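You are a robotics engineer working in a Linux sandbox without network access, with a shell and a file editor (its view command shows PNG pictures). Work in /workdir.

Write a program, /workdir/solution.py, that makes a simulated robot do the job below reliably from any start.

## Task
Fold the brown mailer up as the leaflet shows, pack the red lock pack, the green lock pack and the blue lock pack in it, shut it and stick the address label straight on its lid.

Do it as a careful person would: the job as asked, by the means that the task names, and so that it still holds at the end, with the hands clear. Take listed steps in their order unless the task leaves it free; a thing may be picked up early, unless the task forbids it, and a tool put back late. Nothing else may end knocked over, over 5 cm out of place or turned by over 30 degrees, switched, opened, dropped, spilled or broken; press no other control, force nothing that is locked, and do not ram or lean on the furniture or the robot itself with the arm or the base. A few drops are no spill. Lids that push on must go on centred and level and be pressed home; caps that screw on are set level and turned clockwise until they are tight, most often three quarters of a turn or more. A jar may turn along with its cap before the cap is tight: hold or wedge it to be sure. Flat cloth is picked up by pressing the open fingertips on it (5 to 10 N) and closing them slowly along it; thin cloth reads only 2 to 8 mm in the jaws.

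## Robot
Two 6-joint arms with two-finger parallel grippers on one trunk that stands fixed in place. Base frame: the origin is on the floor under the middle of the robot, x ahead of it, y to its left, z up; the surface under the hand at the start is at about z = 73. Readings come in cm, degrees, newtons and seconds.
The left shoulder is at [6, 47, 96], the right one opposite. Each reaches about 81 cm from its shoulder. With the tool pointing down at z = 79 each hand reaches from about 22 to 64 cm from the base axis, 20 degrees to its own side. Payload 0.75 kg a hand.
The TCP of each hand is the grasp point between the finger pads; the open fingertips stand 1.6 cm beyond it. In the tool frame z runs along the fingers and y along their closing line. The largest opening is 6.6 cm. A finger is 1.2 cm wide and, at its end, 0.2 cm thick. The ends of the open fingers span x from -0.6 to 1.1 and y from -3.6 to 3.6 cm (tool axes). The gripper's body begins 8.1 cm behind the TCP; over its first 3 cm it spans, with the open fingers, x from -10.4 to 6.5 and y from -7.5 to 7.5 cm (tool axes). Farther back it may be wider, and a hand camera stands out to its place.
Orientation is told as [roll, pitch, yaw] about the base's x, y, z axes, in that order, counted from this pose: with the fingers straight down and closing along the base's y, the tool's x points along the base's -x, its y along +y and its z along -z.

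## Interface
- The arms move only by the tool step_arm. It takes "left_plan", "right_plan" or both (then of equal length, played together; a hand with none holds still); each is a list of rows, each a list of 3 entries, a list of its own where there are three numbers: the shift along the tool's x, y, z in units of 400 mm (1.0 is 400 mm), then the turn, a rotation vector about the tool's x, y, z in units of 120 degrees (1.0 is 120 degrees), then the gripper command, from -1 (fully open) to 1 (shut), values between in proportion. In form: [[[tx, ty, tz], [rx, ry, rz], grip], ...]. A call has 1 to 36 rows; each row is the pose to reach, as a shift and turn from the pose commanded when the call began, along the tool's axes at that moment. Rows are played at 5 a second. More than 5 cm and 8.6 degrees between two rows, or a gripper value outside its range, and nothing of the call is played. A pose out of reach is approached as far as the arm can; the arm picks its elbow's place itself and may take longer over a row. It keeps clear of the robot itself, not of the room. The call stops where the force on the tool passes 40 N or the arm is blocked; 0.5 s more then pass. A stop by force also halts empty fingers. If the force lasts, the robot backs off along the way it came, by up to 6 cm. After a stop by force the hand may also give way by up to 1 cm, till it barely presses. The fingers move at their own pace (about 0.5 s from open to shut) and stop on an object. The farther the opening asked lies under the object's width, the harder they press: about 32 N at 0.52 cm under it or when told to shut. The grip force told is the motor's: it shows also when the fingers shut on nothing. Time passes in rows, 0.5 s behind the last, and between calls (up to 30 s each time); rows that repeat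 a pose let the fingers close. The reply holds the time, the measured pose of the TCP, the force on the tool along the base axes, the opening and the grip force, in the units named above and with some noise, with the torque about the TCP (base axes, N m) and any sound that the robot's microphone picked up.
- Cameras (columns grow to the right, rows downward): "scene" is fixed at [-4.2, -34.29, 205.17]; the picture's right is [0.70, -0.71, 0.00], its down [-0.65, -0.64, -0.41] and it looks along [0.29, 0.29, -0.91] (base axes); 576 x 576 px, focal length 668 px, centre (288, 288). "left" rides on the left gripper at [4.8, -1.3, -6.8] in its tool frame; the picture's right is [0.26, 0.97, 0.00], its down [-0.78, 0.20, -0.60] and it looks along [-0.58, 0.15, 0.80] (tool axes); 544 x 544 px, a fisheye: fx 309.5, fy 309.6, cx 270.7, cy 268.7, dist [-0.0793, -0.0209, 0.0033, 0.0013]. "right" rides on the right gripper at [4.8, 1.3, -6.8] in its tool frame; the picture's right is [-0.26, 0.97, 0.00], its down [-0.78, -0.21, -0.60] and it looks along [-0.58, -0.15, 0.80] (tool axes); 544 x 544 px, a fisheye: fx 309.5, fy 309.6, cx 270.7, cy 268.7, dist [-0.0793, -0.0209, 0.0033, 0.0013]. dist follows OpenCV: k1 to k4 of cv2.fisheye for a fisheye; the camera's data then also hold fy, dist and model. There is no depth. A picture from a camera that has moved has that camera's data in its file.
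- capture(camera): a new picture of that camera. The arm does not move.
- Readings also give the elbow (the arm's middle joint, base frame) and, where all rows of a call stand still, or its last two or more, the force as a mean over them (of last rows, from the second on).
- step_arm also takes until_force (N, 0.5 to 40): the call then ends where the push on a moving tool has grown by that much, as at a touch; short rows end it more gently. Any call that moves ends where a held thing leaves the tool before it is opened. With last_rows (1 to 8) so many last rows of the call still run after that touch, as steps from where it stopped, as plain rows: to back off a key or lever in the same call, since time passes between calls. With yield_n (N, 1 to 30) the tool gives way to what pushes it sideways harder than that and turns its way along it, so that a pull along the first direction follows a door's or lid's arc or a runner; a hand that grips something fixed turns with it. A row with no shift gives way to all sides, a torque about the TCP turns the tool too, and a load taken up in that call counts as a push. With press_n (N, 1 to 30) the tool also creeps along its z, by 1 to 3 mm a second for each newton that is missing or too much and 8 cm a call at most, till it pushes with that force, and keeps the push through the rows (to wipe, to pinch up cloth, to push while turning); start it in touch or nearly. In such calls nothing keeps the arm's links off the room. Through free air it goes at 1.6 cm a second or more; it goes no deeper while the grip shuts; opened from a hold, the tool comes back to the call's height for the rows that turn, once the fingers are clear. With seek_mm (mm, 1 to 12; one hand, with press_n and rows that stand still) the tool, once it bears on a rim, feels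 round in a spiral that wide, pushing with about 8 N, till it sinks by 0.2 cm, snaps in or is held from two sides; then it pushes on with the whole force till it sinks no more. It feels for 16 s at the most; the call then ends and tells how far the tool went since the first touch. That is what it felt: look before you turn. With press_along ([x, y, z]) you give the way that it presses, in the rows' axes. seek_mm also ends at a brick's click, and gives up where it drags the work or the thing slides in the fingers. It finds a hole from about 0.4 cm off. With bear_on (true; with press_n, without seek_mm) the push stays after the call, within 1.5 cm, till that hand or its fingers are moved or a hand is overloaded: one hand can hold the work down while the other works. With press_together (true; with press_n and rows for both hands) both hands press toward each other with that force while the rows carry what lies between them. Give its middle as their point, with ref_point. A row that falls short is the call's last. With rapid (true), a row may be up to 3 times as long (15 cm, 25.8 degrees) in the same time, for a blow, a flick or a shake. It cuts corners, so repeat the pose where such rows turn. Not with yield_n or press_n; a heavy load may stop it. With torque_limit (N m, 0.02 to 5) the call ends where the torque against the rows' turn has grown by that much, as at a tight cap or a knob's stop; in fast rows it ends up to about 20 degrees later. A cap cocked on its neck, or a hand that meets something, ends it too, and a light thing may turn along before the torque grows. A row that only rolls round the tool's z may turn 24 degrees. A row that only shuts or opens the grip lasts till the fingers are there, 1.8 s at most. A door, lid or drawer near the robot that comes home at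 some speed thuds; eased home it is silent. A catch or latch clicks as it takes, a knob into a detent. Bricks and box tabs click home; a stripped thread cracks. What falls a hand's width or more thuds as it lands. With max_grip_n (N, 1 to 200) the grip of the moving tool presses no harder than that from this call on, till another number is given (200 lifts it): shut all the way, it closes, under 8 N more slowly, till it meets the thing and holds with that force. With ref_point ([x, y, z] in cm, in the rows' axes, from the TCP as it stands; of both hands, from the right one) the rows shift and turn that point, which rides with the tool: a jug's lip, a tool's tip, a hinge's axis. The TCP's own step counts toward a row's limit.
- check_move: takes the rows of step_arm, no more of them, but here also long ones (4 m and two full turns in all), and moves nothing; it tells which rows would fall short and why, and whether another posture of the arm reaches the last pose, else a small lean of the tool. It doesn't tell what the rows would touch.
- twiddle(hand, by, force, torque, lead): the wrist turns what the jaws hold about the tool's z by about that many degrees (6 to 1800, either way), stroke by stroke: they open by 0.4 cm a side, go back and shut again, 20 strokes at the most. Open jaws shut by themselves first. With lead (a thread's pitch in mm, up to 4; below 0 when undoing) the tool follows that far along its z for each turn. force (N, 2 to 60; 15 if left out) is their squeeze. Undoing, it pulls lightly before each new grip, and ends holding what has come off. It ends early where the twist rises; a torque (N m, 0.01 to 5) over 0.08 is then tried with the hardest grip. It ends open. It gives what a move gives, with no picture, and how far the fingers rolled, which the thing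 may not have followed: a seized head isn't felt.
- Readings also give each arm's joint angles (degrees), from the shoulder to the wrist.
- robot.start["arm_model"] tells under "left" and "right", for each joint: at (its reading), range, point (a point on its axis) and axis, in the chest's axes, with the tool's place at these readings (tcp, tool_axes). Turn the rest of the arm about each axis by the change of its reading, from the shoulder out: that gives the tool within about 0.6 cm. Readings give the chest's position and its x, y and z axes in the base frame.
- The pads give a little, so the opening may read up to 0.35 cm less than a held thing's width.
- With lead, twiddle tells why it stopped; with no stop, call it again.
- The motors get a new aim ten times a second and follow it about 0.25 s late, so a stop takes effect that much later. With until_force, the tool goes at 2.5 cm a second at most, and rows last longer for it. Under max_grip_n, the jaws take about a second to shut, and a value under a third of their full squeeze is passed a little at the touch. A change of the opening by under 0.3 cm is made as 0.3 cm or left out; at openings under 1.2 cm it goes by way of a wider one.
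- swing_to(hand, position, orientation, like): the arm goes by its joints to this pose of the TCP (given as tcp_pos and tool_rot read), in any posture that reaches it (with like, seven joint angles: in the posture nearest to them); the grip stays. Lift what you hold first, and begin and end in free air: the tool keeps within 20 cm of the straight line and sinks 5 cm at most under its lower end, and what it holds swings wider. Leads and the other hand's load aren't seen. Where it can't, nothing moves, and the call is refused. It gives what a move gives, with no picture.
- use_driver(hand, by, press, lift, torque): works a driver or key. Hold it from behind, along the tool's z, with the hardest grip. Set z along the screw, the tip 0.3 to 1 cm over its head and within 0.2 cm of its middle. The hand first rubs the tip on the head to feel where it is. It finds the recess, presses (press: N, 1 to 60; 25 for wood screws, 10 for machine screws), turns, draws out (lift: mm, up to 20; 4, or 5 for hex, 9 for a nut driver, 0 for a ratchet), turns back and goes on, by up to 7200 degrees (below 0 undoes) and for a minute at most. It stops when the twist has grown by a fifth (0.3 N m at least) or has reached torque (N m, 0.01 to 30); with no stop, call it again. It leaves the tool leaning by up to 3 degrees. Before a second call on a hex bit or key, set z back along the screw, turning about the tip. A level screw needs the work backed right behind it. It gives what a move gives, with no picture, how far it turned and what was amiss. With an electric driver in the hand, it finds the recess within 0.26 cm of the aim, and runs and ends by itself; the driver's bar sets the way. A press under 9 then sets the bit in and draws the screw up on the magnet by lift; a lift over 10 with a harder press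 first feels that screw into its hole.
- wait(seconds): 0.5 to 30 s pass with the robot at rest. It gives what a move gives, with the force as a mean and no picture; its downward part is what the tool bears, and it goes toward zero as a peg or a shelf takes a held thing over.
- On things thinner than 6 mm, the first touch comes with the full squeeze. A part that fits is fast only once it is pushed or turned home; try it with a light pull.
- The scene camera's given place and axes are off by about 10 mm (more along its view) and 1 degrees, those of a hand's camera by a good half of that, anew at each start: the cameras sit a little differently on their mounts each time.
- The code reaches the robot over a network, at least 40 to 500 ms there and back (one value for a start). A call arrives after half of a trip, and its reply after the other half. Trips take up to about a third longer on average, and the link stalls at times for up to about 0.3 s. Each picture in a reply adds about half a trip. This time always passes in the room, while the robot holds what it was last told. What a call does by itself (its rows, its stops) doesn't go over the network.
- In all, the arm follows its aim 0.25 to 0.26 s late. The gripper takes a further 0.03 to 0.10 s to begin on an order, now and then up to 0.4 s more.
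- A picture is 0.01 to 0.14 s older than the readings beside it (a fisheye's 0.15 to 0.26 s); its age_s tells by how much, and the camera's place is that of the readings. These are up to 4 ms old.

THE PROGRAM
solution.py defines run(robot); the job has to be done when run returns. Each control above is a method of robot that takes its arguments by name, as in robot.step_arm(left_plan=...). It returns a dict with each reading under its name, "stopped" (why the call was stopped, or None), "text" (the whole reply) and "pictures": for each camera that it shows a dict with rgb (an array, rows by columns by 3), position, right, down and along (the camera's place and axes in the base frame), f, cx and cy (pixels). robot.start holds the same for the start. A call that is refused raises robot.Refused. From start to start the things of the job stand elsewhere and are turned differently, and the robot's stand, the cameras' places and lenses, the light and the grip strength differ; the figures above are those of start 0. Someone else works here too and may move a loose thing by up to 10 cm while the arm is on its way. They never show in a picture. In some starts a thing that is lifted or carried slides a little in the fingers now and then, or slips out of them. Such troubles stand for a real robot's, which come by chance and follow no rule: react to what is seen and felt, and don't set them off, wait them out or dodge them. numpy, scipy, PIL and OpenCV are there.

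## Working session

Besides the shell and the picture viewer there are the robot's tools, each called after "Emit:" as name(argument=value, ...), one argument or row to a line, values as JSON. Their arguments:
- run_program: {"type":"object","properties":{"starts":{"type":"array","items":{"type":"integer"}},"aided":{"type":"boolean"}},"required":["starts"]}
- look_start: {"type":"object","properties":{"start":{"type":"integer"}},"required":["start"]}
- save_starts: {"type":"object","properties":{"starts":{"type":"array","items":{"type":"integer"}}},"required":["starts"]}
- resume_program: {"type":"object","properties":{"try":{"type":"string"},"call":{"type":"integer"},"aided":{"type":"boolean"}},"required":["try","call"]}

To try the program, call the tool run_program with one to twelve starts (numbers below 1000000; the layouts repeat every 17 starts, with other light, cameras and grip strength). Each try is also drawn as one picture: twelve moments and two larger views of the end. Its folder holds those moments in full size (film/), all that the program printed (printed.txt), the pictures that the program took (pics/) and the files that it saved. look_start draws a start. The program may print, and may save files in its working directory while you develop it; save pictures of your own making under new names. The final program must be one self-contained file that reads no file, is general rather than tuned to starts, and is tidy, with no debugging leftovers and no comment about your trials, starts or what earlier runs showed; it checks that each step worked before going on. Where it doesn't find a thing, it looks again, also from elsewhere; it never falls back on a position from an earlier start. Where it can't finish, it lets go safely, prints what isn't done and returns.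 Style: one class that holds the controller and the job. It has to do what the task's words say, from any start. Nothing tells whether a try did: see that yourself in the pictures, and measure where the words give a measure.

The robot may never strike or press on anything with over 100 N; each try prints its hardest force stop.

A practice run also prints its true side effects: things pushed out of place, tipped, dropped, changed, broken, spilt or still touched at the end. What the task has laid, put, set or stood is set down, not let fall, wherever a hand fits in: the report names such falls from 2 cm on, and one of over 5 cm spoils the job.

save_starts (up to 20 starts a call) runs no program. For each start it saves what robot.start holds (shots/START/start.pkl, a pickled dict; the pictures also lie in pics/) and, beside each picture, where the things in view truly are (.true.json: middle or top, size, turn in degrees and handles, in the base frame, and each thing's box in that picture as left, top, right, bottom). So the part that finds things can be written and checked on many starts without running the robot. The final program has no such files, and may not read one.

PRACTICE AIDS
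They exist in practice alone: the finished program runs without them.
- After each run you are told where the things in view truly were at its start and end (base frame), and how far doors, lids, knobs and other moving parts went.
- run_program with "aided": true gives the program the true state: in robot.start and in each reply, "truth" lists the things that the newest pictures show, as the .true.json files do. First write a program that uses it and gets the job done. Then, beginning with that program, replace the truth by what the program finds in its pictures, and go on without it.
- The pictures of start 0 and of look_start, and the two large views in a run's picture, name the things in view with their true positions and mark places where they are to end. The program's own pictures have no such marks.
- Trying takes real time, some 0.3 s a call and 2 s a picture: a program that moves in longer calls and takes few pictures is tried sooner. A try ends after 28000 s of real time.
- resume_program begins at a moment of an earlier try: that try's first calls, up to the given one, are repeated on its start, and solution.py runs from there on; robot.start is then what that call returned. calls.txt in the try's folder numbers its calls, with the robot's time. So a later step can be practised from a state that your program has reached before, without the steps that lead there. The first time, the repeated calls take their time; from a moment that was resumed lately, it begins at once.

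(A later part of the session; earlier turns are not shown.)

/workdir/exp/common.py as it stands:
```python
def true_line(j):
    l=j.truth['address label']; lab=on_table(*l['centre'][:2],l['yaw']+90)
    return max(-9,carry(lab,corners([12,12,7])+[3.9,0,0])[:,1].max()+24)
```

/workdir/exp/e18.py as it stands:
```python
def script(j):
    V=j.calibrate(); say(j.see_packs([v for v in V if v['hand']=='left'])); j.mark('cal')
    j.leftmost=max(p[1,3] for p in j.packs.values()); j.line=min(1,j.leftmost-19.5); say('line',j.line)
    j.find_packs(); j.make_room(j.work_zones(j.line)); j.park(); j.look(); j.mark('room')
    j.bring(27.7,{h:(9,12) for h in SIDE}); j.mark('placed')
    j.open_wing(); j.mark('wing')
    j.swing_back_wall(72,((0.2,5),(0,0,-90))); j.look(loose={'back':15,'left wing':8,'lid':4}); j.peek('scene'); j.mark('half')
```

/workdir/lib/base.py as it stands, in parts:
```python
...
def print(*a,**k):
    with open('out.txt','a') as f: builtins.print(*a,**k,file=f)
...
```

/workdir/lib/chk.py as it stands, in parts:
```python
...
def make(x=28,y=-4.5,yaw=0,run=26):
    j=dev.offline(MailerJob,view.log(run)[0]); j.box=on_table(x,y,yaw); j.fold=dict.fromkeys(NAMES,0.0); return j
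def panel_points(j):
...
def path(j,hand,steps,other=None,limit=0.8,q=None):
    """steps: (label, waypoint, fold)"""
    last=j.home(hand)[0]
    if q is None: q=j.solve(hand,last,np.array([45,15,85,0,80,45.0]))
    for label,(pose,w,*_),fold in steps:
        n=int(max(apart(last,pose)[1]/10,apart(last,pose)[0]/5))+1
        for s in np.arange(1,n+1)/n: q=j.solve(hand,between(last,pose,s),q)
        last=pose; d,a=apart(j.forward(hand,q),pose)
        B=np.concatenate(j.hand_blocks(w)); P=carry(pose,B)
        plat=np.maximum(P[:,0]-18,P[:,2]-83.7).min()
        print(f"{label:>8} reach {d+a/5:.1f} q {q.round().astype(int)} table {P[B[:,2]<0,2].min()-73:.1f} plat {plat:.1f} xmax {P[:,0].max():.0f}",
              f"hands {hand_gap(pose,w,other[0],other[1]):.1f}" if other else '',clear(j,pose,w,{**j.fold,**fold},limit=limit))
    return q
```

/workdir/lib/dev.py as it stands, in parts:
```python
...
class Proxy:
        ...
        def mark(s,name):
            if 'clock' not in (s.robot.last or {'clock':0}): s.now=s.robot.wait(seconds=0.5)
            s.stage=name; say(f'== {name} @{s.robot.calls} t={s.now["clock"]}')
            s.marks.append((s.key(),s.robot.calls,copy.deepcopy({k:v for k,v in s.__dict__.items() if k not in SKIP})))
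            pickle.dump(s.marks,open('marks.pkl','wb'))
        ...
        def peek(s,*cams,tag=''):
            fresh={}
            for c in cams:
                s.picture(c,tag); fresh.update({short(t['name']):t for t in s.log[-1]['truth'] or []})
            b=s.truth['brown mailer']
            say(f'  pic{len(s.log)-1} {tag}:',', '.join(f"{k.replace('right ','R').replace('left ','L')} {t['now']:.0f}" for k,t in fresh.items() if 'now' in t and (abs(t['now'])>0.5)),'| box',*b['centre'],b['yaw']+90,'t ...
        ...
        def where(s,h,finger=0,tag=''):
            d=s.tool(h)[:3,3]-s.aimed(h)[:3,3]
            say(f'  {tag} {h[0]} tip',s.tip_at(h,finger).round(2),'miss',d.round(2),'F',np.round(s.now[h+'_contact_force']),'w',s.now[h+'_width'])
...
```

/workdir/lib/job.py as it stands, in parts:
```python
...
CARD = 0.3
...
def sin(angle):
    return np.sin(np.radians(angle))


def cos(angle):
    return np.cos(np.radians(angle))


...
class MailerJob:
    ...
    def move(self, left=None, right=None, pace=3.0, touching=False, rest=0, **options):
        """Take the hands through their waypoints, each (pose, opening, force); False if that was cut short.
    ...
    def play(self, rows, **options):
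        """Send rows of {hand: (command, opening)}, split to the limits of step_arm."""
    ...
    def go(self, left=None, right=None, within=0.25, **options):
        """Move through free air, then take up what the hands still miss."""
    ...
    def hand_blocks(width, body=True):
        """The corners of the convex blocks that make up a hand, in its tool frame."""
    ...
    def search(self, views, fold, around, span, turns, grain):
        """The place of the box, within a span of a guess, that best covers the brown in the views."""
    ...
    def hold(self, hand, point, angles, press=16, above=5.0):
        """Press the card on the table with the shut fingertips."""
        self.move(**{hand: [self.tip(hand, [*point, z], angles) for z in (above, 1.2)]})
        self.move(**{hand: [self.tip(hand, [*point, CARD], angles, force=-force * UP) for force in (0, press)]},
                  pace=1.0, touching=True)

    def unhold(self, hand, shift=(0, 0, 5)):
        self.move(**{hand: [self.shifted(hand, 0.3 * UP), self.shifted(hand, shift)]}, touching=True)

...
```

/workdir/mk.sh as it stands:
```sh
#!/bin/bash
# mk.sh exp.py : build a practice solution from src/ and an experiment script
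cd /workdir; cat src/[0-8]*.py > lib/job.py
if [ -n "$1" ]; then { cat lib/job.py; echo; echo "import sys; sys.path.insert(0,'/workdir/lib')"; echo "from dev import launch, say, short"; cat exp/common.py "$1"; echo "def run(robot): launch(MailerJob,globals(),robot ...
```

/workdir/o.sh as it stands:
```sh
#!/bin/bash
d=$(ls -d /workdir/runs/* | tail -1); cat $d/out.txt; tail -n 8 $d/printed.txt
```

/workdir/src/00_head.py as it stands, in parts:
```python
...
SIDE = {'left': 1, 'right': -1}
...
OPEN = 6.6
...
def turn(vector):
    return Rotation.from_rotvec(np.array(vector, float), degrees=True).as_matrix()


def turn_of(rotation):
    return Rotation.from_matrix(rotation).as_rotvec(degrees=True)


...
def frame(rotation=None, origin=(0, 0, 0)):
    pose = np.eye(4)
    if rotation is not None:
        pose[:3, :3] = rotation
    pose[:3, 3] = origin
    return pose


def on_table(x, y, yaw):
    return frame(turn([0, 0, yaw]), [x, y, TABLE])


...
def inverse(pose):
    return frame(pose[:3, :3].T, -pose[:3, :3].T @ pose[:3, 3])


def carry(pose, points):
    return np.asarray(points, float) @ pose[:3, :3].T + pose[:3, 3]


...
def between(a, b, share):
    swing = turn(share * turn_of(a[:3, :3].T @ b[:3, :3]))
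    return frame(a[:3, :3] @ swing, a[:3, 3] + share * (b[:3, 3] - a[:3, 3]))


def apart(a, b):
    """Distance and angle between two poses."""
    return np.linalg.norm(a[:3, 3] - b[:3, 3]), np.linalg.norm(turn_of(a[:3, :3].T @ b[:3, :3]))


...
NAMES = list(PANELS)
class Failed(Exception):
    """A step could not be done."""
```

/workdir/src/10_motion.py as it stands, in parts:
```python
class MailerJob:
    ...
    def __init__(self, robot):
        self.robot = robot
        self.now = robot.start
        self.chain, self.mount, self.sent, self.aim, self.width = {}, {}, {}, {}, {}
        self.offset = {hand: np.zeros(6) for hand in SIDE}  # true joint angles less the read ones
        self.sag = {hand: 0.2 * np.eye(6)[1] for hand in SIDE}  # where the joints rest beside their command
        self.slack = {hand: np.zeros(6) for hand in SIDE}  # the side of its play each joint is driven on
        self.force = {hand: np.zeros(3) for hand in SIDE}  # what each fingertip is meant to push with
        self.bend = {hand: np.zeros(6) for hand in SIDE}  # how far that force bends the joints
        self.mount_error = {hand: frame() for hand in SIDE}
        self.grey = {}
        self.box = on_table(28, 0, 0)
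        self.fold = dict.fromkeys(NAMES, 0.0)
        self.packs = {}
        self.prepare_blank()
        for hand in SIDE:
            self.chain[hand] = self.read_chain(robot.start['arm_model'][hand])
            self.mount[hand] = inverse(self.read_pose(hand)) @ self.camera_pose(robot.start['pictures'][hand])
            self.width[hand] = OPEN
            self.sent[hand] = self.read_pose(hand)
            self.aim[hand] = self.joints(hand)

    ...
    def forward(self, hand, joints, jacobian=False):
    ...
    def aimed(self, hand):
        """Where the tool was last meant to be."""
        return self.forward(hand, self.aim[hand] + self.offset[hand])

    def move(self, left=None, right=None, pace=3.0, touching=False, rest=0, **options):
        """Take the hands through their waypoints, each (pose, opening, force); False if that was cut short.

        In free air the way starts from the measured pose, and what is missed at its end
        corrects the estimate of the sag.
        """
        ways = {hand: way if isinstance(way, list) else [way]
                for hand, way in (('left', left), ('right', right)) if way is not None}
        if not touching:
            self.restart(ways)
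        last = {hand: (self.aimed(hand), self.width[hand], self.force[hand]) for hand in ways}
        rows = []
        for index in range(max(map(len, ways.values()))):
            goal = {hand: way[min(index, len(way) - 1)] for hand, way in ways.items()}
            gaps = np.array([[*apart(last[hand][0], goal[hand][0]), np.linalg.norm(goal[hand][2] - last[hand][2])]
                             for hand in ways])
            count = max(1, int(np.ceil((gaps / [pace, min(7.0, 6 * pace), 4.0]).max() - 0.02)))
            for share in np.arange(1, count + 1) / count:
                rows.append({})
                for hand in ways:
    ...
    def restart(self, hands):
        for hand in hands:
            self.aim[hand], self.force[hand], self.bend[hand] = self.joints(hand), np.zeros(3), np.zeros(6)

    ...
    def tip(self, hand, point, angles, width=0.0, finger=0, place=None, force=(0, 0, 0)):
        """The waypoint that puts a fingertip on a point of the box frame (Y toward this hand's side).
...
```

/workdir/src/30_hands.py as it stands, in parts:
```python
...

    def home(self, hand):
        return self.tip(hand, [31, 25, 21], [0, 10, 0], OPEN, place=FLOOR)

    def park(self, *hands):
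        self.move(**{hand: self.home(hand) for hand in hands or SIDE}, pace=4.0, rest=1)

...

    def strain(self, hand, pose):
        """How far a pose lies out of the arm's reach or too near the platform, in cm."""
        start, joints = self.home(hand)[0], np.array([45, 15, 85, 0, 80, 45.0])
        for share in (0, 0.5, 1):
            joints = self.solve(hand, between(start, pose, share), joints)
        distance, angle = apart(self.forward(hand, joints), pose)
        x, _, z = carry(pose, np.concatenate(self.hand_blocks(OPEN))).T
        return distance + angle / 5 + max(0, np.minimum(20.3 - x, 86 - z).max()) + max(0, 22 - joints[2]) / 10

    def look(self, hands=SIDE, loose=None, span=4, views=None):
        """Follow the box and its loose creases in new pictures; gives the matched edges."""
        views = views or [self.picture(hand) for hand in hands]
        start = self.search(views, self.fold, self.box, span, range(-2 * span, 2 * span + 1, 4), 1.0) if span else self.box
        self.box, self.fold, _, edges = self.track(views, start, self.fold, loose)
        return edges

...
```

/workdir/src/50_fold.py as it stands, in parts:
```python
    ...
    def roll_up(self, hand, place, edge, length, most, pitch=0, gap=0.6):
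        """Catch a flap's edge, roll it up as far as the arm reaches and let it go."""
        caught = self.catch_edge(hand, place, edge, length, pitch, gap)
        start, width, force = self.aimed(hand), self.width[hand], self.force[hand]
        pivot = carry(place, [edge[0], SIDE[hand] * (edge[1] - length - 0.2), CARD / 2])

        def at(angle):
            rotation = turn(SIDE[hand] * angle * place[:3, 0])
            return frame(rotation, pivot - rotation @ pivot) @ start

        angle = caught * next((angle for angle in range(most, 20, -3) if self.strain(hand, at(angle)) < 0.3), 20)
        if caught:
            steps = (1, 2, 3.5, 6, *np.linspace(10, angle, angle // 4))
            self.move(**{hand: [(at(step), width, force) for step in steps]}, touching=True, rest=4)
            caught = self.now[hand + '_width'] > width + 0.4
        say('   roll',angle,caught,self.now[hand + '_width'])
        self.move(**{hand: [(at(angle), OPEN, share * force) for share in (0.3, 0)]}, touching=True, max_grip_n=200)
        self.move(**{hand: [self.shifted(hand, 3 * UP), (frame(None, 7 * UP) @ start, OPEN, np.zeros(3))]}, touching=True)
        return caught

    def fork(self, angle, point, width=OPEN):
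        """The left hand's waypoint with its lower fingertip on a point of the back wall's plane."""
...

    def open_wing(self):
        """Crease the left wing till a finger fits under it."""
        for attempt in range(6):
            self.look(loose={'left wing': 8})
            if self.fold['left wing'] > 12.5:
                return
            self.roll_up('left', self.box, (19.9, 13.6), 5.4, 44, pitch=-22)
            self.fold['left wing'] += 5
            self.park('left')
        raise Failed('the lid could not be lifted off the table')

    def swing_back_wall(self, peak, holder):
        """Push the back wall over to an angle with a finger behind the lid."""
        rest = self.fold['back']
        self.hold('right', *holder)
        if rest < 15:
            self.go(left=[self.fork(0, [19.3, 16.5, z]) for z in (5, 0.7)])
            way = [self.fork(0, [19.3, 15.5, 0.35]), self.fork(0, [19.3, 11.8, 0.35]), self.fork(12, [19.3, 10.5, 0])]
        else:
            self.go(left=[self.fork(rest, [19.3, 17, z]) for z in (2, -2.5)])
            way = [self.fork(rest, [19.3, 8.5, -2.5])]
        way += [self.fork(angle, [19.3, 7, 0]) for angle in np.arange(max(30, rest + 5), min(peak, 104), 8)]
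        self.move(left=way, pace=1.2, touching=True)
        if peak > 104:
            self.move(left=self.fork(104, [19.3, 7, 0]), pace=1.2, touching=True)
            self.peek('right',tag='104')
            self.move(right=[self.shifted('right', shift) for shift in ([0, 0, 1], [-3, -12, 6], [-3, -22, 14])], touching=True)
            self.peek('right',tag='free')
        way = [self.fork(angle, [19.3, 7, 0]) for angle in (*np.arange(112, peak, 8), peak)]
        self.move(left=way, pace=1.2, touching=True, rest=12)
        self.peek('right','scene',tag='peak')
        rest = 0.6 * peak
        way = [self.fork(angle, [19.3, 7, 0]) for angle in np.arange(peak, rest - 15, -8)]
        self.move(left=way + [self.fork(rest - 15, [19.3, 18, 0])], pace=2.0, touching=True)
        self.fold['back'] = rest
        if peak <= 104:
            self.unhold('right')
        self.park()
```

View /workdir/tmp/a.png

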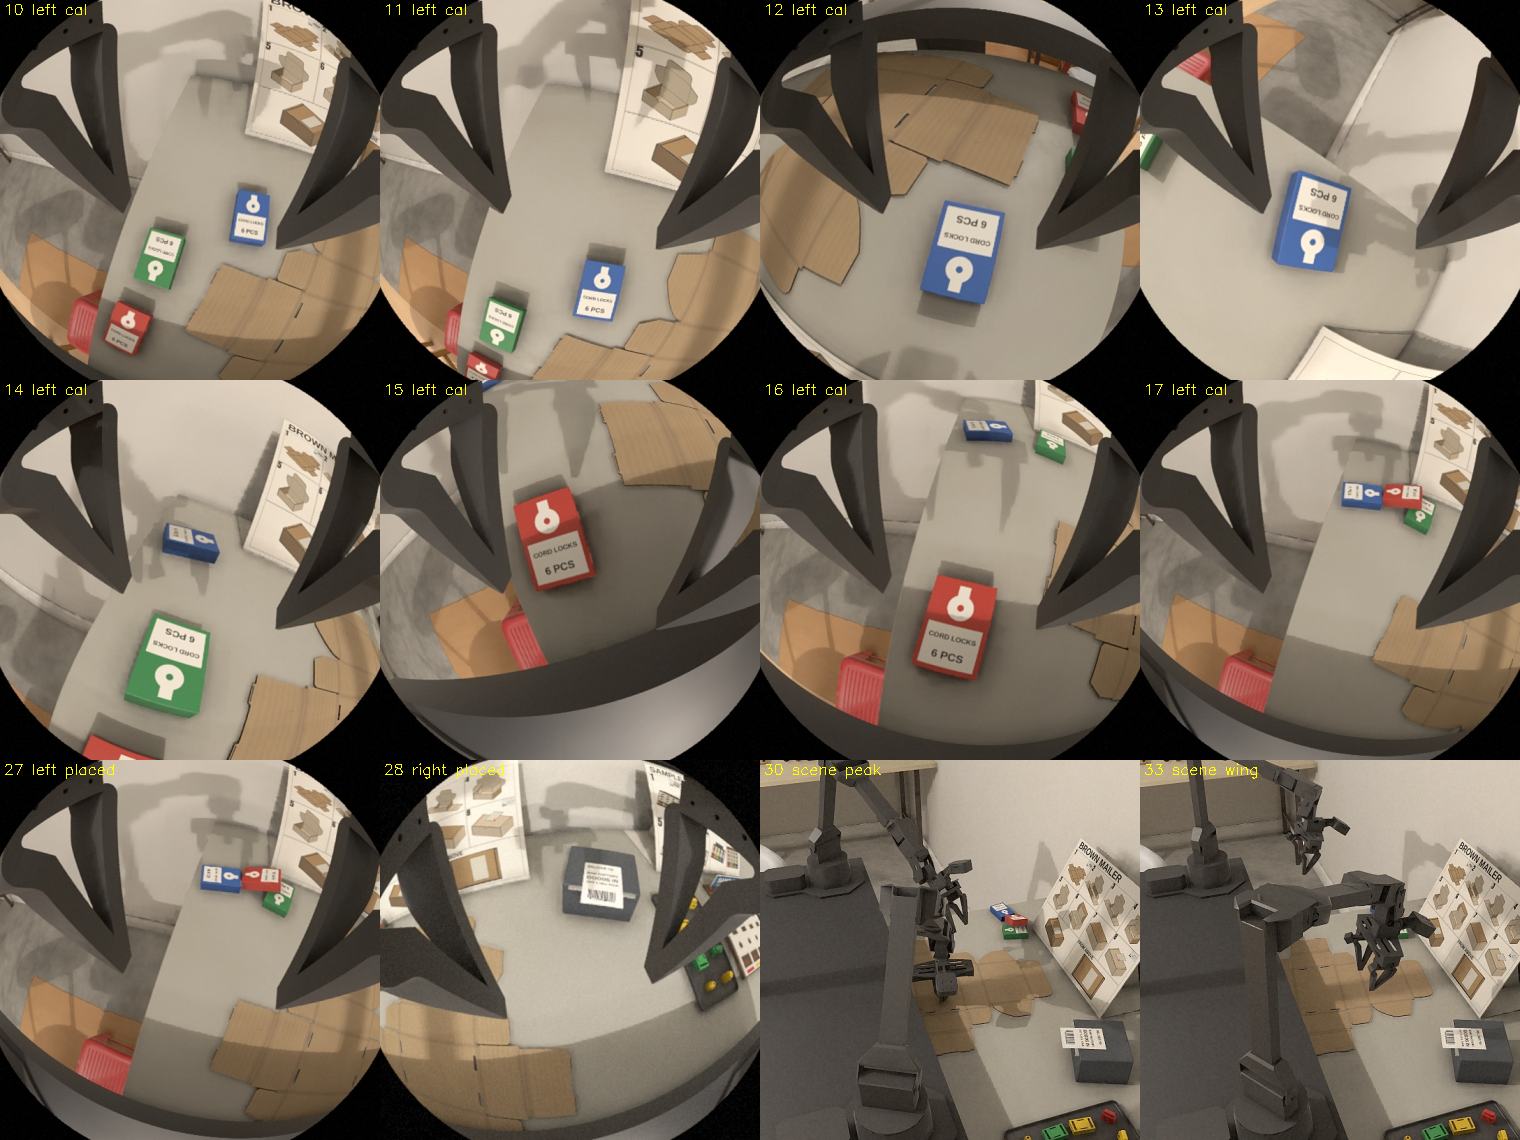

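```bash
cd /workdir && cat > lib/ed.py <<'E'
def sub(f,a,b):
    f='/workdir/src/'+f; s=open(f).read(); assert s.count(a)==1,(f,s.count(a),a); open(f,'w').write(s.replace(a,b))
def fn(f,name,new):
    """replace a whole method"""
    import re
    f='/workdir/src/'+f; s=open(f).read()
    m=re.search(r'(    @staticmethod\n)?    def '+name+r'\(.*?(?=\n    def |\n    @|\n    # ---|\Z)',s,re.S); assert m,name
    open(f,'w').write(s[:m.start()]+(new.strip('\n')+'\n' if new else '')+s[m.end()+(0 if new else 1):])
E
python3 - <<'E'
import sys; sys.path.insert(0,'lib')
from ed import *
fn('10_motion.py','solve','''
    def solve(self, hand, goal, joints=None):
        """Joint angles for a tool pose, as near to it as the arm gets with its elbow and wrist bent the usual way."""
        limits = self.chain[hand]['limits']
        low = np.maximum(limits[:, 0] + 2, [-180, -180, 12, -160, 12, -180]) + self.offset[hand]
        high = np.minimum(limits[:, 1] - 1.5, [180, 180, 180, 160, 180, 180]) + self.offset[hand]
        if joints is None:
            joints = np.array([45, 25, 85, 0, 70, 45.0])
            twist = (inverse(self.forward(hand, joints)) @ goal)[:2, :2]
            spin = np.degrees(np.arctan2(twist[1, 0] - twist[0, 1], np.trace(twist)))
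            joints[5] += spin * np.sign(self.chain[hand]['axes'][5] @ self.chain[hand]['tool'][:3, 2])
            tries = [self.solve(hand, goal, np.clip(joints + [0, 0, 0, 0, 0, lap], low, high))
                     for lap in (0, -360, 360) if abs(joints[5] + lap) < 260]
            return min(tries, key=lambda joints: np.dot(apart(self.forward(hand, joints), goal), [5, 1]))
        weight = np.array([1, 1, 1, 12, 12, 12])
        for _ in range(40):
            pose, jacobian = self.forward(hand, joints, True)
            miss = np.r_[goal[:3, 3] - pose[:3, 3], np.radians(turn_of(goal[:3, :3] @ pose[:3, :3].T))] * weight
            jacobian = jacobian * weight[:, None]
            pull = jacobian.T @ miss
            jacobian[:, ((joints <= low) & (pull < 0)) | ((joints >= high) & (pull > 0))] = 0
            step = np.degrees(np.linalg.solve(jacobian.T @ jacobian + 0.3 * np.eye(6), jacobian.T @ miss))
            joints = np.clip(joints + step * min(1, 15 / (np.abs(step).max() + 1e-9)), low, high)
            if np.abs(step).max() < 0.01:
                break
        return joints

    def route(self, hand, way):
        """The waypoints, with more between them where a wide turn has to follow the wrist's own joints."""
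        last, joints, route = (self.aimed(hand), self.width[hand]), self.aim[hand] + self.offset[hand], []
        for pose, width, force in way:
            goal = self.solve(hand, pose)
            count = int(np.abs(goal - joints)[3:].max() / 21) + 1
            for share in np.arange(1, count) / count:
                turned = self.forward(hand, joints + share * (goal - joints))[:3, :3]
                route.append((frame(turned, between(last[0], pose, share)[:3, 3]), last[1] + share * (width - last[1]), force))
            route.append((pose, width, force))
            last, joints = (pose, width), goal
        return route
''')
sub('10_motion.py','''            self.restart(ways)
        last = {hand: (self.aimed''','''            self.restart(ways)
            ways = {hand: self.route(hand, way) for hand, way in ways.items()}
        last = {hand: (self.aimed''')
fn('30_hands.py','strain','''
    def strain(self, hand, pose):
        """How far a pose lies out of the arm's easy reach or too near the platform, in cm."""
        joints = self.solve(hand, pose)
        distance, angle = apart(self.forward(hand, joints), pose)
        x, _, z = carry(pose, np.concatenate(self.hand_blocks(OPEN))).T
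        cramped = np.maximum([22 - joints[2], 22 - joints[4], abs(joints[5]) - 160], 0).sum() / 10
        return distance + angle / 5 + cramped + max(0, np.minimum(20.3 - x, 86 - z).max())
''')
fn('30_hands.py','home','''
    def home(self, hand):
        """Beside and above the mailer, with all of it in the hand camera's view."""
        return self.tip(hand, [2, 18, 20], [25, 0, 80], OPEN, place=on_table(max(31, self.box[0, 3]), self.line, 0))
''')
sub('00_head.py',"        self.packs = {}\n","        self.line = 0.0  # the y on which the mailer is worked on\n        self.packs = {}\n")
fn('50_fold.py','open_wing','''
    def open_wing(self):
        """Crease the left wing till a finger fits under it."""
        for attempt in range(6):
            peak = self.fold['left wing'] + self.roll_up('left', self.box, (19.9, 13.6), 5.4, 44, pitch=-22)
            self.fold['left wing'] = max(self.fold['left wing'], 0.5 * (peak - 13))
            self.park('left')
            self.look(loose={'left wing': 8})
            if self.fold['left wing'] > 12.5:
                return
        raise Failed('the lid could not be lifted off the table')
''')
sub('50_fold.py','''        return caught

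    def fork''','''        return angle * caught

    def fork''')
s=open('lib/chk.py').read()
s=s.replace("j.fold=dict.fromkeys(NAMES,0.0); return j","j.fold=dict.fromkeys(NAMES,0.0); j.line=y; return j")
s=s.replace("""        n=int(max(apart(last,pose)[1]/10,apart(last,pose)[0]/5))+1
        for s in np.arange(1,n+1)/n: q=j.solve(hand,between(last,pose,s),q)
""","        q=j.solve(hand,pose)\n")
open('lib/chk.py','w').write(s)
E
./mk.sh exp/e18.py; python3 - <<'E'
import sys,time; sys.path.insert(0,'/workdir/lib')
from chk import *
j=make(27.5,1); t=time.time()
for h in SIDE: path(j,h,[('home',j.home(h),{'back':90})]+[(y,j.tip(h,[10,14,3],[0,0,y]),{}) for y in (-135,-110,0,100,180,210)])
for x in (27.5,):
  for a in (0,20,30,44):
    p=j.tip('left',[19.9,10.9,0.3],[2,-22,0],6)[0]; piv=carry(j.box,[19.9,8,0.15]); R=turn([a,0,0]); path(j,'left',[(a,(frame(R,piv-R@piv)@p,6),{})])
print(time.time()-t)
E
```

```text
    home reach 0.0 q [ 42   7 108  24  51 -50] table 24.7 plat 11.5 xmax 41  {}
    -135 reach 0.9 q [  47   35   97   -4   49 -173] table 9.9 plat 9.3 xmax 44  {}
    -110 reach 4.1 q [  52   32  104  -22   39 -173] table 9.9 plat 11.4 xmax 45  {}
       0 reach 9.0 q [  49   29  126 -138   12 -173] table 9.9 plat 13.1 xmax 50  {}
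     100 reach 21.6 q [  53   28  127 -157   12 -173] table 9.9 plat 11.5 xmax 45  {}
     180 reach 39.2 q [  67   53  143 -157   90 -173] table 9.9 plat 7.4 xmax 44  {}
     210 reach 44.2 q [  67   62  142 -157  109 -173] table 9.9 plat 7.9 xmax 44  {}
    home reach 0.0 q [ 30  -3 120  27  53 -65] table 24.7 plat 11.5 xmax 41  {}
    -135 reach 0.6 q [  48   37   92   -3   51 -173] table 9.9 plat 9.3 xmax 44  {}
    -110 reach 4.0 q [  53   34   99  -20   42 -173] table 9.9 plat 11.4 xmax 45  {}
       0 reach 9.0 q [  50   30  123 -136   11 -173] table 9.9 plat 13.1 xmax 50  {}
     100 reach 21.0 q [  54   29  124 -158   11 -173] table 9.9 plat 11.5 xmax 45  {}
     180 reach 38.6 q [  67   50  139 -158   83 -173] table 9.9 plat 7.4 xmax 44  {}
     210 reach 43.6 q [  67   63  135 -158  109 -173] table 9.9 plat 7.9 xmax 44  {}
       0 reach 0.0 q [ 46  45  86 -25  35  65] table 5.6 plat 16.8 xmax 55  {'f+:Lwing': 0.1, 'f-:lid': -0.0, 'f-:Lwing': 0.1}
      20 reach 0.0 q [ 51  54  67 -32  62  64] table 4.7 plat 16.8 xmax 55  {'f-:lid': -0.1, 'f-:Lwing': 0.1}
      30 reach 0.0 q [ 53  61  55 -35  76  60] table 3.8 plat 16.8 xmax 55  {'f-:lid': -0.2, 'f-:Lwing': 0.1}
      44 reach 1.1 q [ 56  69  41 -41  89  54] table 2.5 plat 16.8 xmax 55  {'f-:lid': -0.2, 'f-:Lwing': 0.1}
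0.4513540267944336Traceback (most recent call last):
  File "<stdin>", line 61, in <module>
  File "/workdir/lib/ed.py", line 2, in sub
    f='/workdir/src/'+f; s=open(f).read(); assert s.count(a)==1,(f,s.count(a),a); open(f,'w').write(s.replace(a,b))
                                                  ^^^^^^^^^^^^^
AssertionError: ('/workdir/src/00_head.py', 0, '        self.packs = {}\n')
```

```bash
cd /workdir && python3 - <<'E'
import sys; sys.path.insert(0,'lib')
from ed import *
sub('10_motion.py',"        self.packs = {}\n","        self.line = 0.0  # the y on which the mailer is worked on\n        self.packs = {}\n")
fn('50_fold.py','open_wing','''
    def open_wing(self):
        """Crease the left wing till a finger fits under it."""
        for attempt in range(6):
            peak = self.fold['left wing'] + self.roll_up('left', self.box, (19.9, 13.6), 5.4, 44, pitch=-22)
            self.fold['left wing'] = max(self.fold['left wing'], 0.5 * (peak - 13))
            self.park('left')
            self.look(loose={'left wing': 8})
            if self.fold['left wing'] > 12.5:
                return
        raise Failed('the lid could not be lifted off the table')
''')
sub('50_fold.py','''        return caught

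    def fork''','''        return angle * caught

    def fork''')
s=open('lib/chk.py').read()
s=s.replace("j.fold=dict.fromkeys(NAMES,0.0); return j","j.fold=dict.fromkeys(NAMES,0.0); j.line=y; return j")
s=s.replace("""        n=int(max(apart(last,pose)[1]/10,apart(last,pose)[0]/5))+1
        for s in np.arange(1,n+1)/n: q=j.solve(hand,between(last,pose,s),q)
""","        q=j.solve(hand,pose)\n")
open('lib/chk.py','w').write(s)
E
./mk.sh exp/e18.py; python3 - <<'E'
import sys,time; sys.path.insert(0,'/workdir/lib')
from chk import *
j=make(27.5,1); t=time.time()
for h in ('left',): path(j,h,[(y,j.tip(h,[10,14,3],[0,0,y]),{}) for y in (-135,-110,0,100,180,210)])
print(time.time()-t)
E
```

```text
    -135 reach 0.9 q [  47   35   97   -4   49 -173] table 9.9 plat 9.3 xmax 44  {}
    -110 reach 0.0 q [ 45  35  96   0  49 155] table 9.9 plat 11.4 xmax 45  {}
       0 reach 0.0 q [45 35 95  0 50 45] table 9.9 plat 13.1 xmax 50  {}
     100 reach 0.0 q [ 46  35  95   0  50 -54] table 9.9 plat 11.5 xmax 45  {}
     180 reach 0.0 q [  46   35   96    0   49 -134] table 9.9 plat 7.4 xmax 44  {}
     210 reach 0.0 q [  46   35   96    0   49 -165] table 9.9 plat 7.9 xmax 44  {}
0.10461091995239258
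```

Emit:
run_program(
  starts=[4],
  aided=true,
)

```text
start 4: the program ran to its end; ended at 199 s after 99 calls; force stops 0; side effects: none; picture: runs/039_start4/film.png
truly, at the start (base frame, cm): brown mailer middle [28.7, -3.6, 73.1], turned -103.0 degrees; red lock pack middle [26.3, 26.7, 74.0], turned -96.0 degrees; brown mailer inside top [29.1, -3.6, 73.3], turned -103.0 degrees; green lock pack middle [37.5, 25.1, 74.0], turned 89.0 degrees; blue lock pack middle [45.9, 14.7, 74.0], turned -88.0 degrees; address label middle [49.5, -35.0, 80.5], turned -111.0 degrees; brown mailer left inner wall middle [33.1, 15.4, 73.1], turned to 0.0 degrees (shut 90.0, open 0.0); brown mailer left wall top middle [32.3, 12.0, 73.1], turned to 0.0 degrees (shut 90.0, open 0.0); brown mailer left back ear middle [40.0, 5.7, 73.1], turned to 0.0 degrees (shut 90.0, open 0.0); brown mailer left outer wall middle [31.5, 8.6, 73.1], turned to -0.0 degrees (shut 90.0, open 0.0); brown mailer right back ear middle [34.7, -16.9, 73.1], turned to 0.0 degrees (shut 90.0, open 0.0); brown mailer left lid wing middle [48.6, 2.6, 73.1], turned to 0.0 degrees (shut 90.0, open 0.0); brown mailer right outer wall middle [25.8, -15.7, 73.1], turned to -0.0 degrees (shut 90.0, open 0.0); brown mailer right wall top middle [25.0, -19.1, 73.1], turned to 0.0 degrees (shut 90.0, open 0.0); brown mailer back wall middle [37.5, -5.6, 73.1], turned to -0.0 degrees (shut 90.0, open 0.0); brown mailer right inner wall middle [24.3, -22.5, 73.1], turned to 0.0 degrees (shut 90.0, open 0.0)
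truly, at the end (base frame, cm): brown mailer middle [27.8, 0.5, 73.2], turned -91.0 degrees; red lock pack middle [55.7, 18.9, 76.0], turned 180.0 degrees; brown mailer inside top [28.2, 0.5, 73.3], turned -91.0 degrees; green lock pack middle [55.7, 19.8, 74.0], turned -179.0 degrees; blue lock pack middle [56.9, 27.0, 74.0], turned 0.0 degrees; address label middle [49.5, -35.0, 80.5], turned -111.0 degrees; brown mailer right inner wall middle [27.4, -18.9, 73.2], turned to 0.0 degrees (shut 90.0, open 0.0); brown mailer left inner wall middle [28.2, 19.9, 73.2], turned to -0.0 degrees (shut 90.0, open 0.0); brown mailer right wall top middle [27.5, -15.5, 73.2], turned to 0.0 degrees (shut 90.0, open 0.0); brown mailer left wall top middle [28.1, 16.5, 73.2], turned to 0.0 degrees (shut 90.0, open 0.0); brown mailer right back ear middle [36.5, -11.3, 73.2], turned to 0.0 degrees (shut 90.0, open 0.0); brown mailer right outer wall middle [27.6, -12.0, 73.2], turned to 0.0 degrees (shut 90.0, open 0.0); brown mailer left outer wall middle [28.1, 13.0, 73.2], turned to 0.0 degrees (shut 90.0, open 0.0); brown mailer left back ear middle [37.0, 11.9, 73.2], turned to 0.2 degrees (shut 90.0, open 0.0); brown mailer left lid wing middle [46.0, 10.1, 74.7], turned to 42.5 degrees (shut 90.0, open 0.0); brown mailer right lid wing middle [45.6, -10.4, 73.2], turned to 1.4 degrees (shut 90.0, open 0.0)
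truly, parts that move: brown mailer left inner wall turns from 90 (shut) to 0 (open) degrees: 0 at the start, 0 to 0 on the way, -0 at the end; brown mailer left wall top turns from 90 (shut) to 0 (open) degrees: 0 at the start, 0 to 0 on the way, 0 at the end; brown mailer left back ear turns from 90 (shut) to 0 (open) degrees: 0 at the start, 0 to 0.2 on the way, 0.2 at the end; brown mailer left outer wall turns from 90 (shut) to 0 (open) degrees: -0 at the start, -0 to 0.1 on the way, 0 at the end; brown mailer right back ear turns from 90 (shut) to 0 (open) degrees: 0 at the start, 0 to 0 on the way, 0 at the end; brown mailer left lid wing turns from 90 (shut) to 0 (open) degrees: 0 at the start, 0 to 42.5 on the way, 42.5 at the end; brown mailer right outer wall turns from 90 (shut) to 0 (open) degrees: -0 at the start, -0 to 0.1 on the way, 0 at the end; brown mailer right wall top turns from 90 (shut) to 0 (open) degrees: 0 at the start, 0 to 0 on the way, 0 at the end
```

```bash
cd /workdir && ./o.sh
```

```text
['red', 'green', 'blue']
== cal @16 t=22.2
line 1
   ?38 {'l leaflet': 0.2}
  look17 [28.9 -3.4] -13.2 err [ 0.2  0.2 -0.2] good 397/428
== room @58 t=101.2
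  look19 [28.4  0.7] -2.0 err [0.2 0.3 0. ] good 356/374
  look21 [27.7  1.2] 0.1 err [0.2 0.3 0.1] good 345/367
== placed @71 t=130.5
   roll 38 True 5.51
  look23 [27.9  0.8] -0.4 err [ 0.2  0.3 -0.4] good 343/357 Lwing 16/17
== wing @84 t=159.7
  pic25 peak: Lwing 42 | box 27.8 0.5 73.1 -1.0 tilt 0
  look27 [28.   0.7] -1.2 err [ 0.2  0.2 -0.2] good 169/354 back 19/None Lwing 16/42 lid 2/None
  pic28 : Lwing 42, Rwing 1 | box 27.8 0.5 73.2 -1.0 tilt 0
== half @99 t=199.1
end @99 t=199.1
```

```bash
cd /workdir && python3 - <<'E'
import sys; sys.path.insert(0,'lib')
from ed import *
sub('50_fold.py',"way = [self.fork(0, [19.3, 15.5, 0.35]), self.fork(0, [19.3, 11.8, 0.35]), self.fork(12, [19.3, 10.5, 0])]",
"way = [self.fork(angle, [19.3, y, 0.45]) for angle, y in ((0, 14.5), (0, 9.0), (3, 8.4), (8, 7.6), (16, 7))]")
sub('50_fold.py',"""        way += [self.fork(angle, [19.3, 7, 0]) for angle in np.arange(max""","""        for w in way:
            self.move(left=w, pace=1.2, touching=True); self.where('left',-1); self.peek('left')
        way=[]
        way += [self.fork(angle, [19.3, 7, 0]) for angle in np.arange(max""")
E
cat > exp/e19.py <<'E'
def script(j):
    j.swing_back_wall(72,((0.2,5),(0,0,-90))); j.look(loose={'back':15,'left wing':8,'lid':4}); j.peek('scene'); j.mark('half')
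E
./mk.sh exp/e19.py
```

```text
(no output)
```

Emit:
resume_program(
  try="039_start4",
  call=84,
  aided=true,
)

```text
start 4: the program ran to its end; ended at 206 s after 25 calls; force stops 0; side effects: none; picture: runs/040_start4/film.png
truly, at the start (base frame, cm): brown mailer middle [28.7, -3.6, 73.1], turned -103.0 degrees; red lock pack middle [26.3, 26.7, 74.0], turned -96.0 degrees; brown mailer inside top [29.1, -3.6, 73.3], turned -103.0 degrees; green lock pack middle [37.5, 25.1, 74.0], turned 89.0 degrees; blue lock pack middle [45.9, 14.7, 74.0], turned -88.0 degrees; address label middle [49.5, -35.0, 80.5], turned -111.0 degrees; brown mailer left inner wall middle [33.1, 15.4, 73.1], turned to 0.0 degrees (shut 90.0, open 0.0); brown mailer left wall top middle [32.3, 12.0, 73.1], turned to 0.0 degrees (shut 90.0, open 0.0); brown mailer left back ear middle [40.0, 5.7, 73.1], turned to 0.0 degrees (shut 90.0, open 0.0); brown mailer left outer wall middle [31.5, 8.6, 73.1], turned to -0.0 degrees (shut 90.0, open 0.0); brown mailer right back ear middle [34.7, -16.9, 73.1], turned to 0.0 degrees (shut 90.0, open 0.0); brown mailer left lid wing middle [48.6, 2.6, 73.1], turned to 0.0 degrees (shut 90.0, open 0.0); brown mailer right outer wall middle [25.8, -15.7, 73.1], turned to -0.0 degrees (shut 90.0, open 0.0); brown mailer right wall top middle [25.0, -19.1, 73.1], turned to 0.0 degrees (shut 90.0, open 0.0); brown mailer back wall middle [37.5, -5.6, 73.1], turned to -0.0 degrees (shut 90.0, open 0.0); brown mailer right inner wall middle [24.3, -22.5, 73.1], turned to 0.0 degrees (shut 90.0, open 0.0)
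truly, at the end (base frame, cm): brown mailer middle [27.8, 0.5, 73.1], turned -91.0 degrees; red lock pack middle [55.7, 18.9, 76.0], turned 180.0 degrees; brown mailer inside top [28.2, 0.5, 73.3], turned -91.0 degrees; green lock pack middle [55.7, 19.8, 74.0], turned -179.0 degrees; blue lock pack middle [56.9, 27.0, 74.0], turned 0.0 degrees; address label middle [49.5, -35.0, 80.5], turned -111.0 degrees; brown mailer right lid wing middle [43.7, -10.3, 79.6], turned to 0.1 degrees (shut 90.0, open 0.0); brown mailer left lid wing middle [43.7, 10.6, 80.3], turned to 18.7 degrees (shut 90.0, open 0.0); brown mailer right back ear middle [36.1, -11.3, 74.8], turned to 0.0 degrees (shut 90.0, open 0.0); brown mailer left back ear middle [36.4, 12.0, 74.8], turned to 0.2 degrees (shut 90.0, open 0.0); brown mailer right inner wall middle [27.5, -18.9, 73.2], turned to 0.0 degrees (shut 90.0, open 0.0); brown mailer right wall top middle [27.5, -15.5, 73.2], turned to 0.0 degrees (shut 90.0, open 0.0); brown mailer left inner wall middle [28.1, 19.9, 73.2], turned to -0.0 degrees (shut 90.0, open 0.0); brown mailer left wall top middle [28.0, 16.5, 73.2], turned to 0.0 degrees (shut 90.0, open 0.0); brown mailer right outer wall middle [27.6, -12.0, 73.2], turned to 0.0 degrees (shut 90.0, open 0.0); brown mailer left outer wall middle [28.0, 13.0, 73.2], turned to 0.0 degrees (shut 90.0, open 0.0)
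truly, parts that move: brown mailer left inner wall turns from 90 (shut) to 0 (open) degrees: 0 at the start, 0 to 0 on the way, -0 at the end; brown mailer left wall top turns from 90 (shut) to 0 (open) degrees: 0 at the start, 0 to 0 on the way, 0 at the end; brown mailer left back ear turns from 90 (shut) to 0 (open) degrees: 0 at the start, 0 to 0.2 on the way, 0.2 at the end; brown mailer left outer wall turns from 90 (shut) to 0 (open) degrees: -0 at the start, -0 to -0 on the way, 0 at the end; brown mailer right back ear turns from 90 (shut) to 0 (open) degrees: 0 at the start, 0 to 0 on the way, 0 at the end; brown mailer left lid wing turns from 90 (shut) to 0 (open) degrees: 0 at the start, 0 to 40.9 on the way, 18.7 at the end; brown mailer right outer wall turns from 90 (shut) to 0 (open) degrees: -0 at the start, -0 to -0 on the way, 0 at the end; brown mailer right wall top turns from 90 (shut) to 0 (open) degrees: 0 at the start, 0 to 0 on the way, 0 at the end
```

```bash
cd /workdir && ./o.sh; python3 lib/view.py - "range(len(L))" 4 380
```

```text
resumed 0.02 039_start4 wing
   l tip [19.25 14.39  0.53] miss [-0.04 -0.08  0.07] F [-8.  4.  4.] w 6.56
  pic0 : Lwing 17 | box 27.7 0.5 73.1 0.0 tilt 0
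   l tip [19.49  9.24  0.38] miss [ 0.19  0.26 -0.09] F [-8.  6.  5.] w 6.56
  pic1 : Lwing 25, back 1 | box 27.7 0.5 73.1 0.0 tilt 0
   l tip [19.48  8.74  0.87] miss [ 0.23  0.32 -0.29] F [ 0.  1. -7.] w 6.6
  pic2 : Lwing 26, lid 1, back 3 | box 27.7 0.5 73.1 0.0 tilt 0
   l tip [19.56  8.33  1.85] miss [ 0.45  0.69 -0.47] F [11. -3. -9.] w 6.6
  pic3 : Lwing 27, lid 3, back 7 | box 27.7 0.5 73.1 0.0 tilt 0
   l tip [19.33  7.94  3.37] miss [ 0.67  0.89 -0.77] F [ 12.  -2. -10.] w 6.6
  pic4 : Lwing 27, lid 6, back 13 | box 27.8 0.5 73.1 -1.0 tilt 0
  pic6 peak: Lwing 20, back 69, lid 8 | box 27.8 0.5 73.1 -1.0 tilt 0
  look8 [28.   0.7] -1.0 err [0.2 0.2 0. ] good 514/542 back 32/None Lwing 18/19 lid 1/None
  pic9 : Lwing 19 | box 27.8 0.5 73.1 -1.0 tilt 0
== half @109 t=205.8
end @109 t=205.8
```

View /workdir/tmp/a.png

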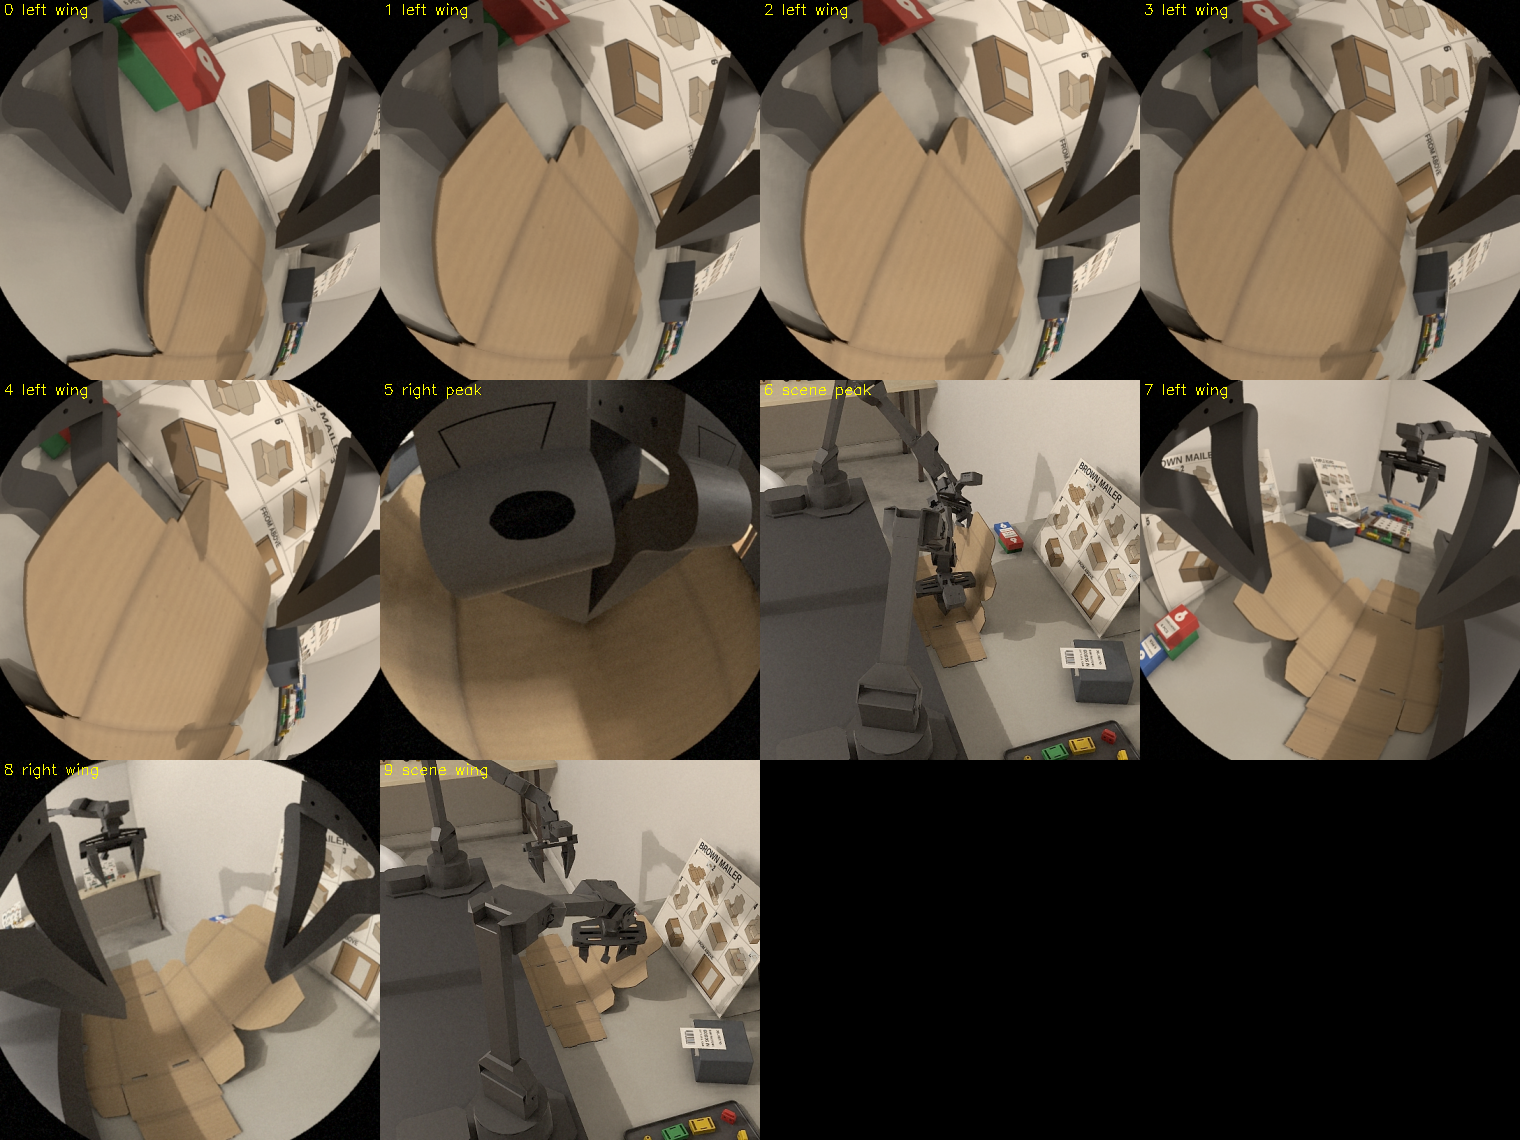

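```bash
cd /workdir
python3 - <<'E'
import sys; sys.path.insert(0,'lib')
from ed import *
sub('50_fold.py',"""        for w in way:
            self.move(left=w, pace=1.2, touching=True); self.where('left',-1); self.peek('left')
        way=[]
""","")
s=open('src/50_fold.py').read()
s+='''
    def sweep_front_wall(self, peak):
        """Hook the front wall's edge and push it over."""
        rest, place = self.fold['front'], self.box @ frame(turn([0, 0, -90]))

        def at(angle, reach, drop, width, force=0):
            point = [-3.2, 5.9 + reach * cos(angle), CARD / 2 + reach * sin(angle) - drop]
            return self.tip('right', point, [18, 18, 0], width, -1, place, -force * np.array([0, cos(angle), sin(angle)]))

        drop = min(1.6, 6.3 * sin(rest) - 0.4)
        self.hold('left', (1.5, 7.8), (42, -8, 0))
        self.go(right=[at(rest, 7.4, -4, 5.5), at(rest, 7.4, drop + sin(rest), 5.5)])
        self.play([{'right': (self.sent['right'], 2.0)}], max_grip_n=4)
        width = self.now['right_width']; self.where('right',-1); self.peek('right')
        for angle in np.arange(rest + 3, 62, 8):
            self.move(right=(at(angle, 6.3, drop, width, 3)[0], 2.0, at(angle, 6.3, drop, width, 3)[2]), pace=1.0, touching=True); self.where('right',-1,angle); self.peek('right')
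        self.move(right=[at(angle, 5, 0, 3.5) for angle in (80, 92, 104)], pace=1.0, touching=True, max_grip_n=200); self.where('right',-1); self.peek('right')
        self.unhold('left', (0, 12, 12))
        self.move(right=[at(angle, 5, 0, 3.5) for angle in np.linspace(115, peak, 4)], pace=1.0, touching=True, rest=12); self.where('right',-1); self.peek('right','left')
        self.move(right=[at(angle, 5, 0, 3.5) for angle in np.linspace(peak, 70, 6)] + [at(70, 5, -6, 3.5)], pace=1.5, touching=True)
        self.fold['front'] = 0.6 * peak
        self.park()
'''
open('src/50_fold.py','w').write(s)
E
cat > tmp/p3.py <<'E'
import sys; sys.path.insert(0,'/workdir/lib')
from chk import *
j=make(35.5,1); H=j.tip('right',[-3,4,0.3],[0,-15,-90])
print('part2'); path(j,'right',[('hold',H,{'back':b}) for b in (104,)])
S=[(th,j.fork(th,[19.3,Y,z],w),{'back':th,'left wing':18}) for th,Y,z,w in ((32,17,2,6.6),(32,17,-2.5,6.6),(32,8.5,-2.5,6.6),(104,7,0,6.6),(125,7,0,6.6),(150,7,0,6.6))]
path(j,'left',S,H)
j=make(41.5,1); j.fold['back']=88; H=j.tip('left',[1.5,7.8,0.3],[42,-8,0]); path(j,'left',[('hold',H,{})])
place = j.box @ frame(turn([0, 0, -90]))
def at(angle, reach, drop, width):
    point = [-3.2, 5.9 + reach * cos(angle), CARD / 2 + reach * sin(angle) - drop]
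    return j.tip('right', point, [18, 18, 0], width, -1, place)
path(j,'right',[(a,at(a,r,d,w),{'front':a}) for a,r,d,w in ((14,7.4,1.35,5.5),(60,6.3,1.1,3.5),(104,5,0,3.5),(150,5,0,3.5))],H)
for a in (0,24):
    p=j.tip('right',[-3.2,12.2+0.4-3.3,0.3],[2,15,0],6,place=place)[0]; piv=carry(j.box,[-5.7,0,0.15]); R=turn([0,a,0]); path(j,'right',[(a,(frame(R,piv-R@piv)@p,6),{'front':a})])
E
./mk.sh; python3 tmp/p3.py
```

```text
part2
    hold reach 0.0 q [ 64  45  85 -19  46 167] table 6.2 plat 4.0 xmax 37  {'f+:base': 0.0, 'f-:base': -0.1}
      32 reach 0.0 q [ 15  39  91  73  59 -53] table 9.6 plat 25.5 xmax 63 hands 14.6 {}
      32 reach 0.0 q [ 15  47  84  72  59 -54] table 5.8 plat 27.9 xmax 65 hands 15.7 {}
      32 reach 0.0 q [ 24  52  74  74  54 -45] table 5.8 plat 27.9 xmax 65 hands 11.9 {}
     104 reach 0.0 q [  36   22  118   93   43 -111] table 12.7 plat 9.3 xmax 43 hands 3.2 {'f+:lid': -0.2, 'f+:Lwing': -0.3}
     125 reach 0.0 q [  41   22  127  107   42 -139] table 10.3 plat 4.8 xmax 38 hands 4.0 {'f+:lid': -0.2, 'f+:Lwing': -0.1}
     150 reach 0.1 q [  45   28  133  123   46 -173] table 5.0 plat 1.5 xmax 34 hands 4.4 {'f+:lid': -0.2, 'f+:Lwing': -0.1}
    hold reach 0.0 q [ 35  43 103  89  28 -42] table 2.0 plat 17.0 xmax 53  {'f+:base': -0.2, 'f+:Louter': 0.5, 'f-:base': 0.0, 'd405:Lwing': 0.6}
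      14 reach 0.0 q [ 67  44  86 -19  27 169] table 5.1 plat 2.1 xmax 36 hands 5.0 {}
      60 reach 0.0 q [ 64  42  82 -14  33 161] table 9.0 plat 5.2 xmax 39 hands 4.2 {'f-:front': 0.1}
     104 reach 0.0 q [ 59  45  75  -9  36 153] table 9.5 plat 9.6 xmax 43 hands 3.3 {'f-:front': -0.2}
     150 reach 0.0 q [ 56  51  69  -7  36 148] table 7.2 plat 12.7 xmax 46 hands 1.7 {'f-:front': -0.1}
       0 reach 0.0 q [ 61  50  73   8  43 145] table 6.0 plat 6.2 xmax 40  {'f+:base': 0.3, 'f+:front': -0.0, 'f-:front': -0.1}
      24 reach 0.0 q [ 53  61  51  28  71 136] table 5.1 plat 10.7 xmax 45  {'f+:base': 0.3, 'f+:front': 0.1, 'f-:front': -0.0}
```

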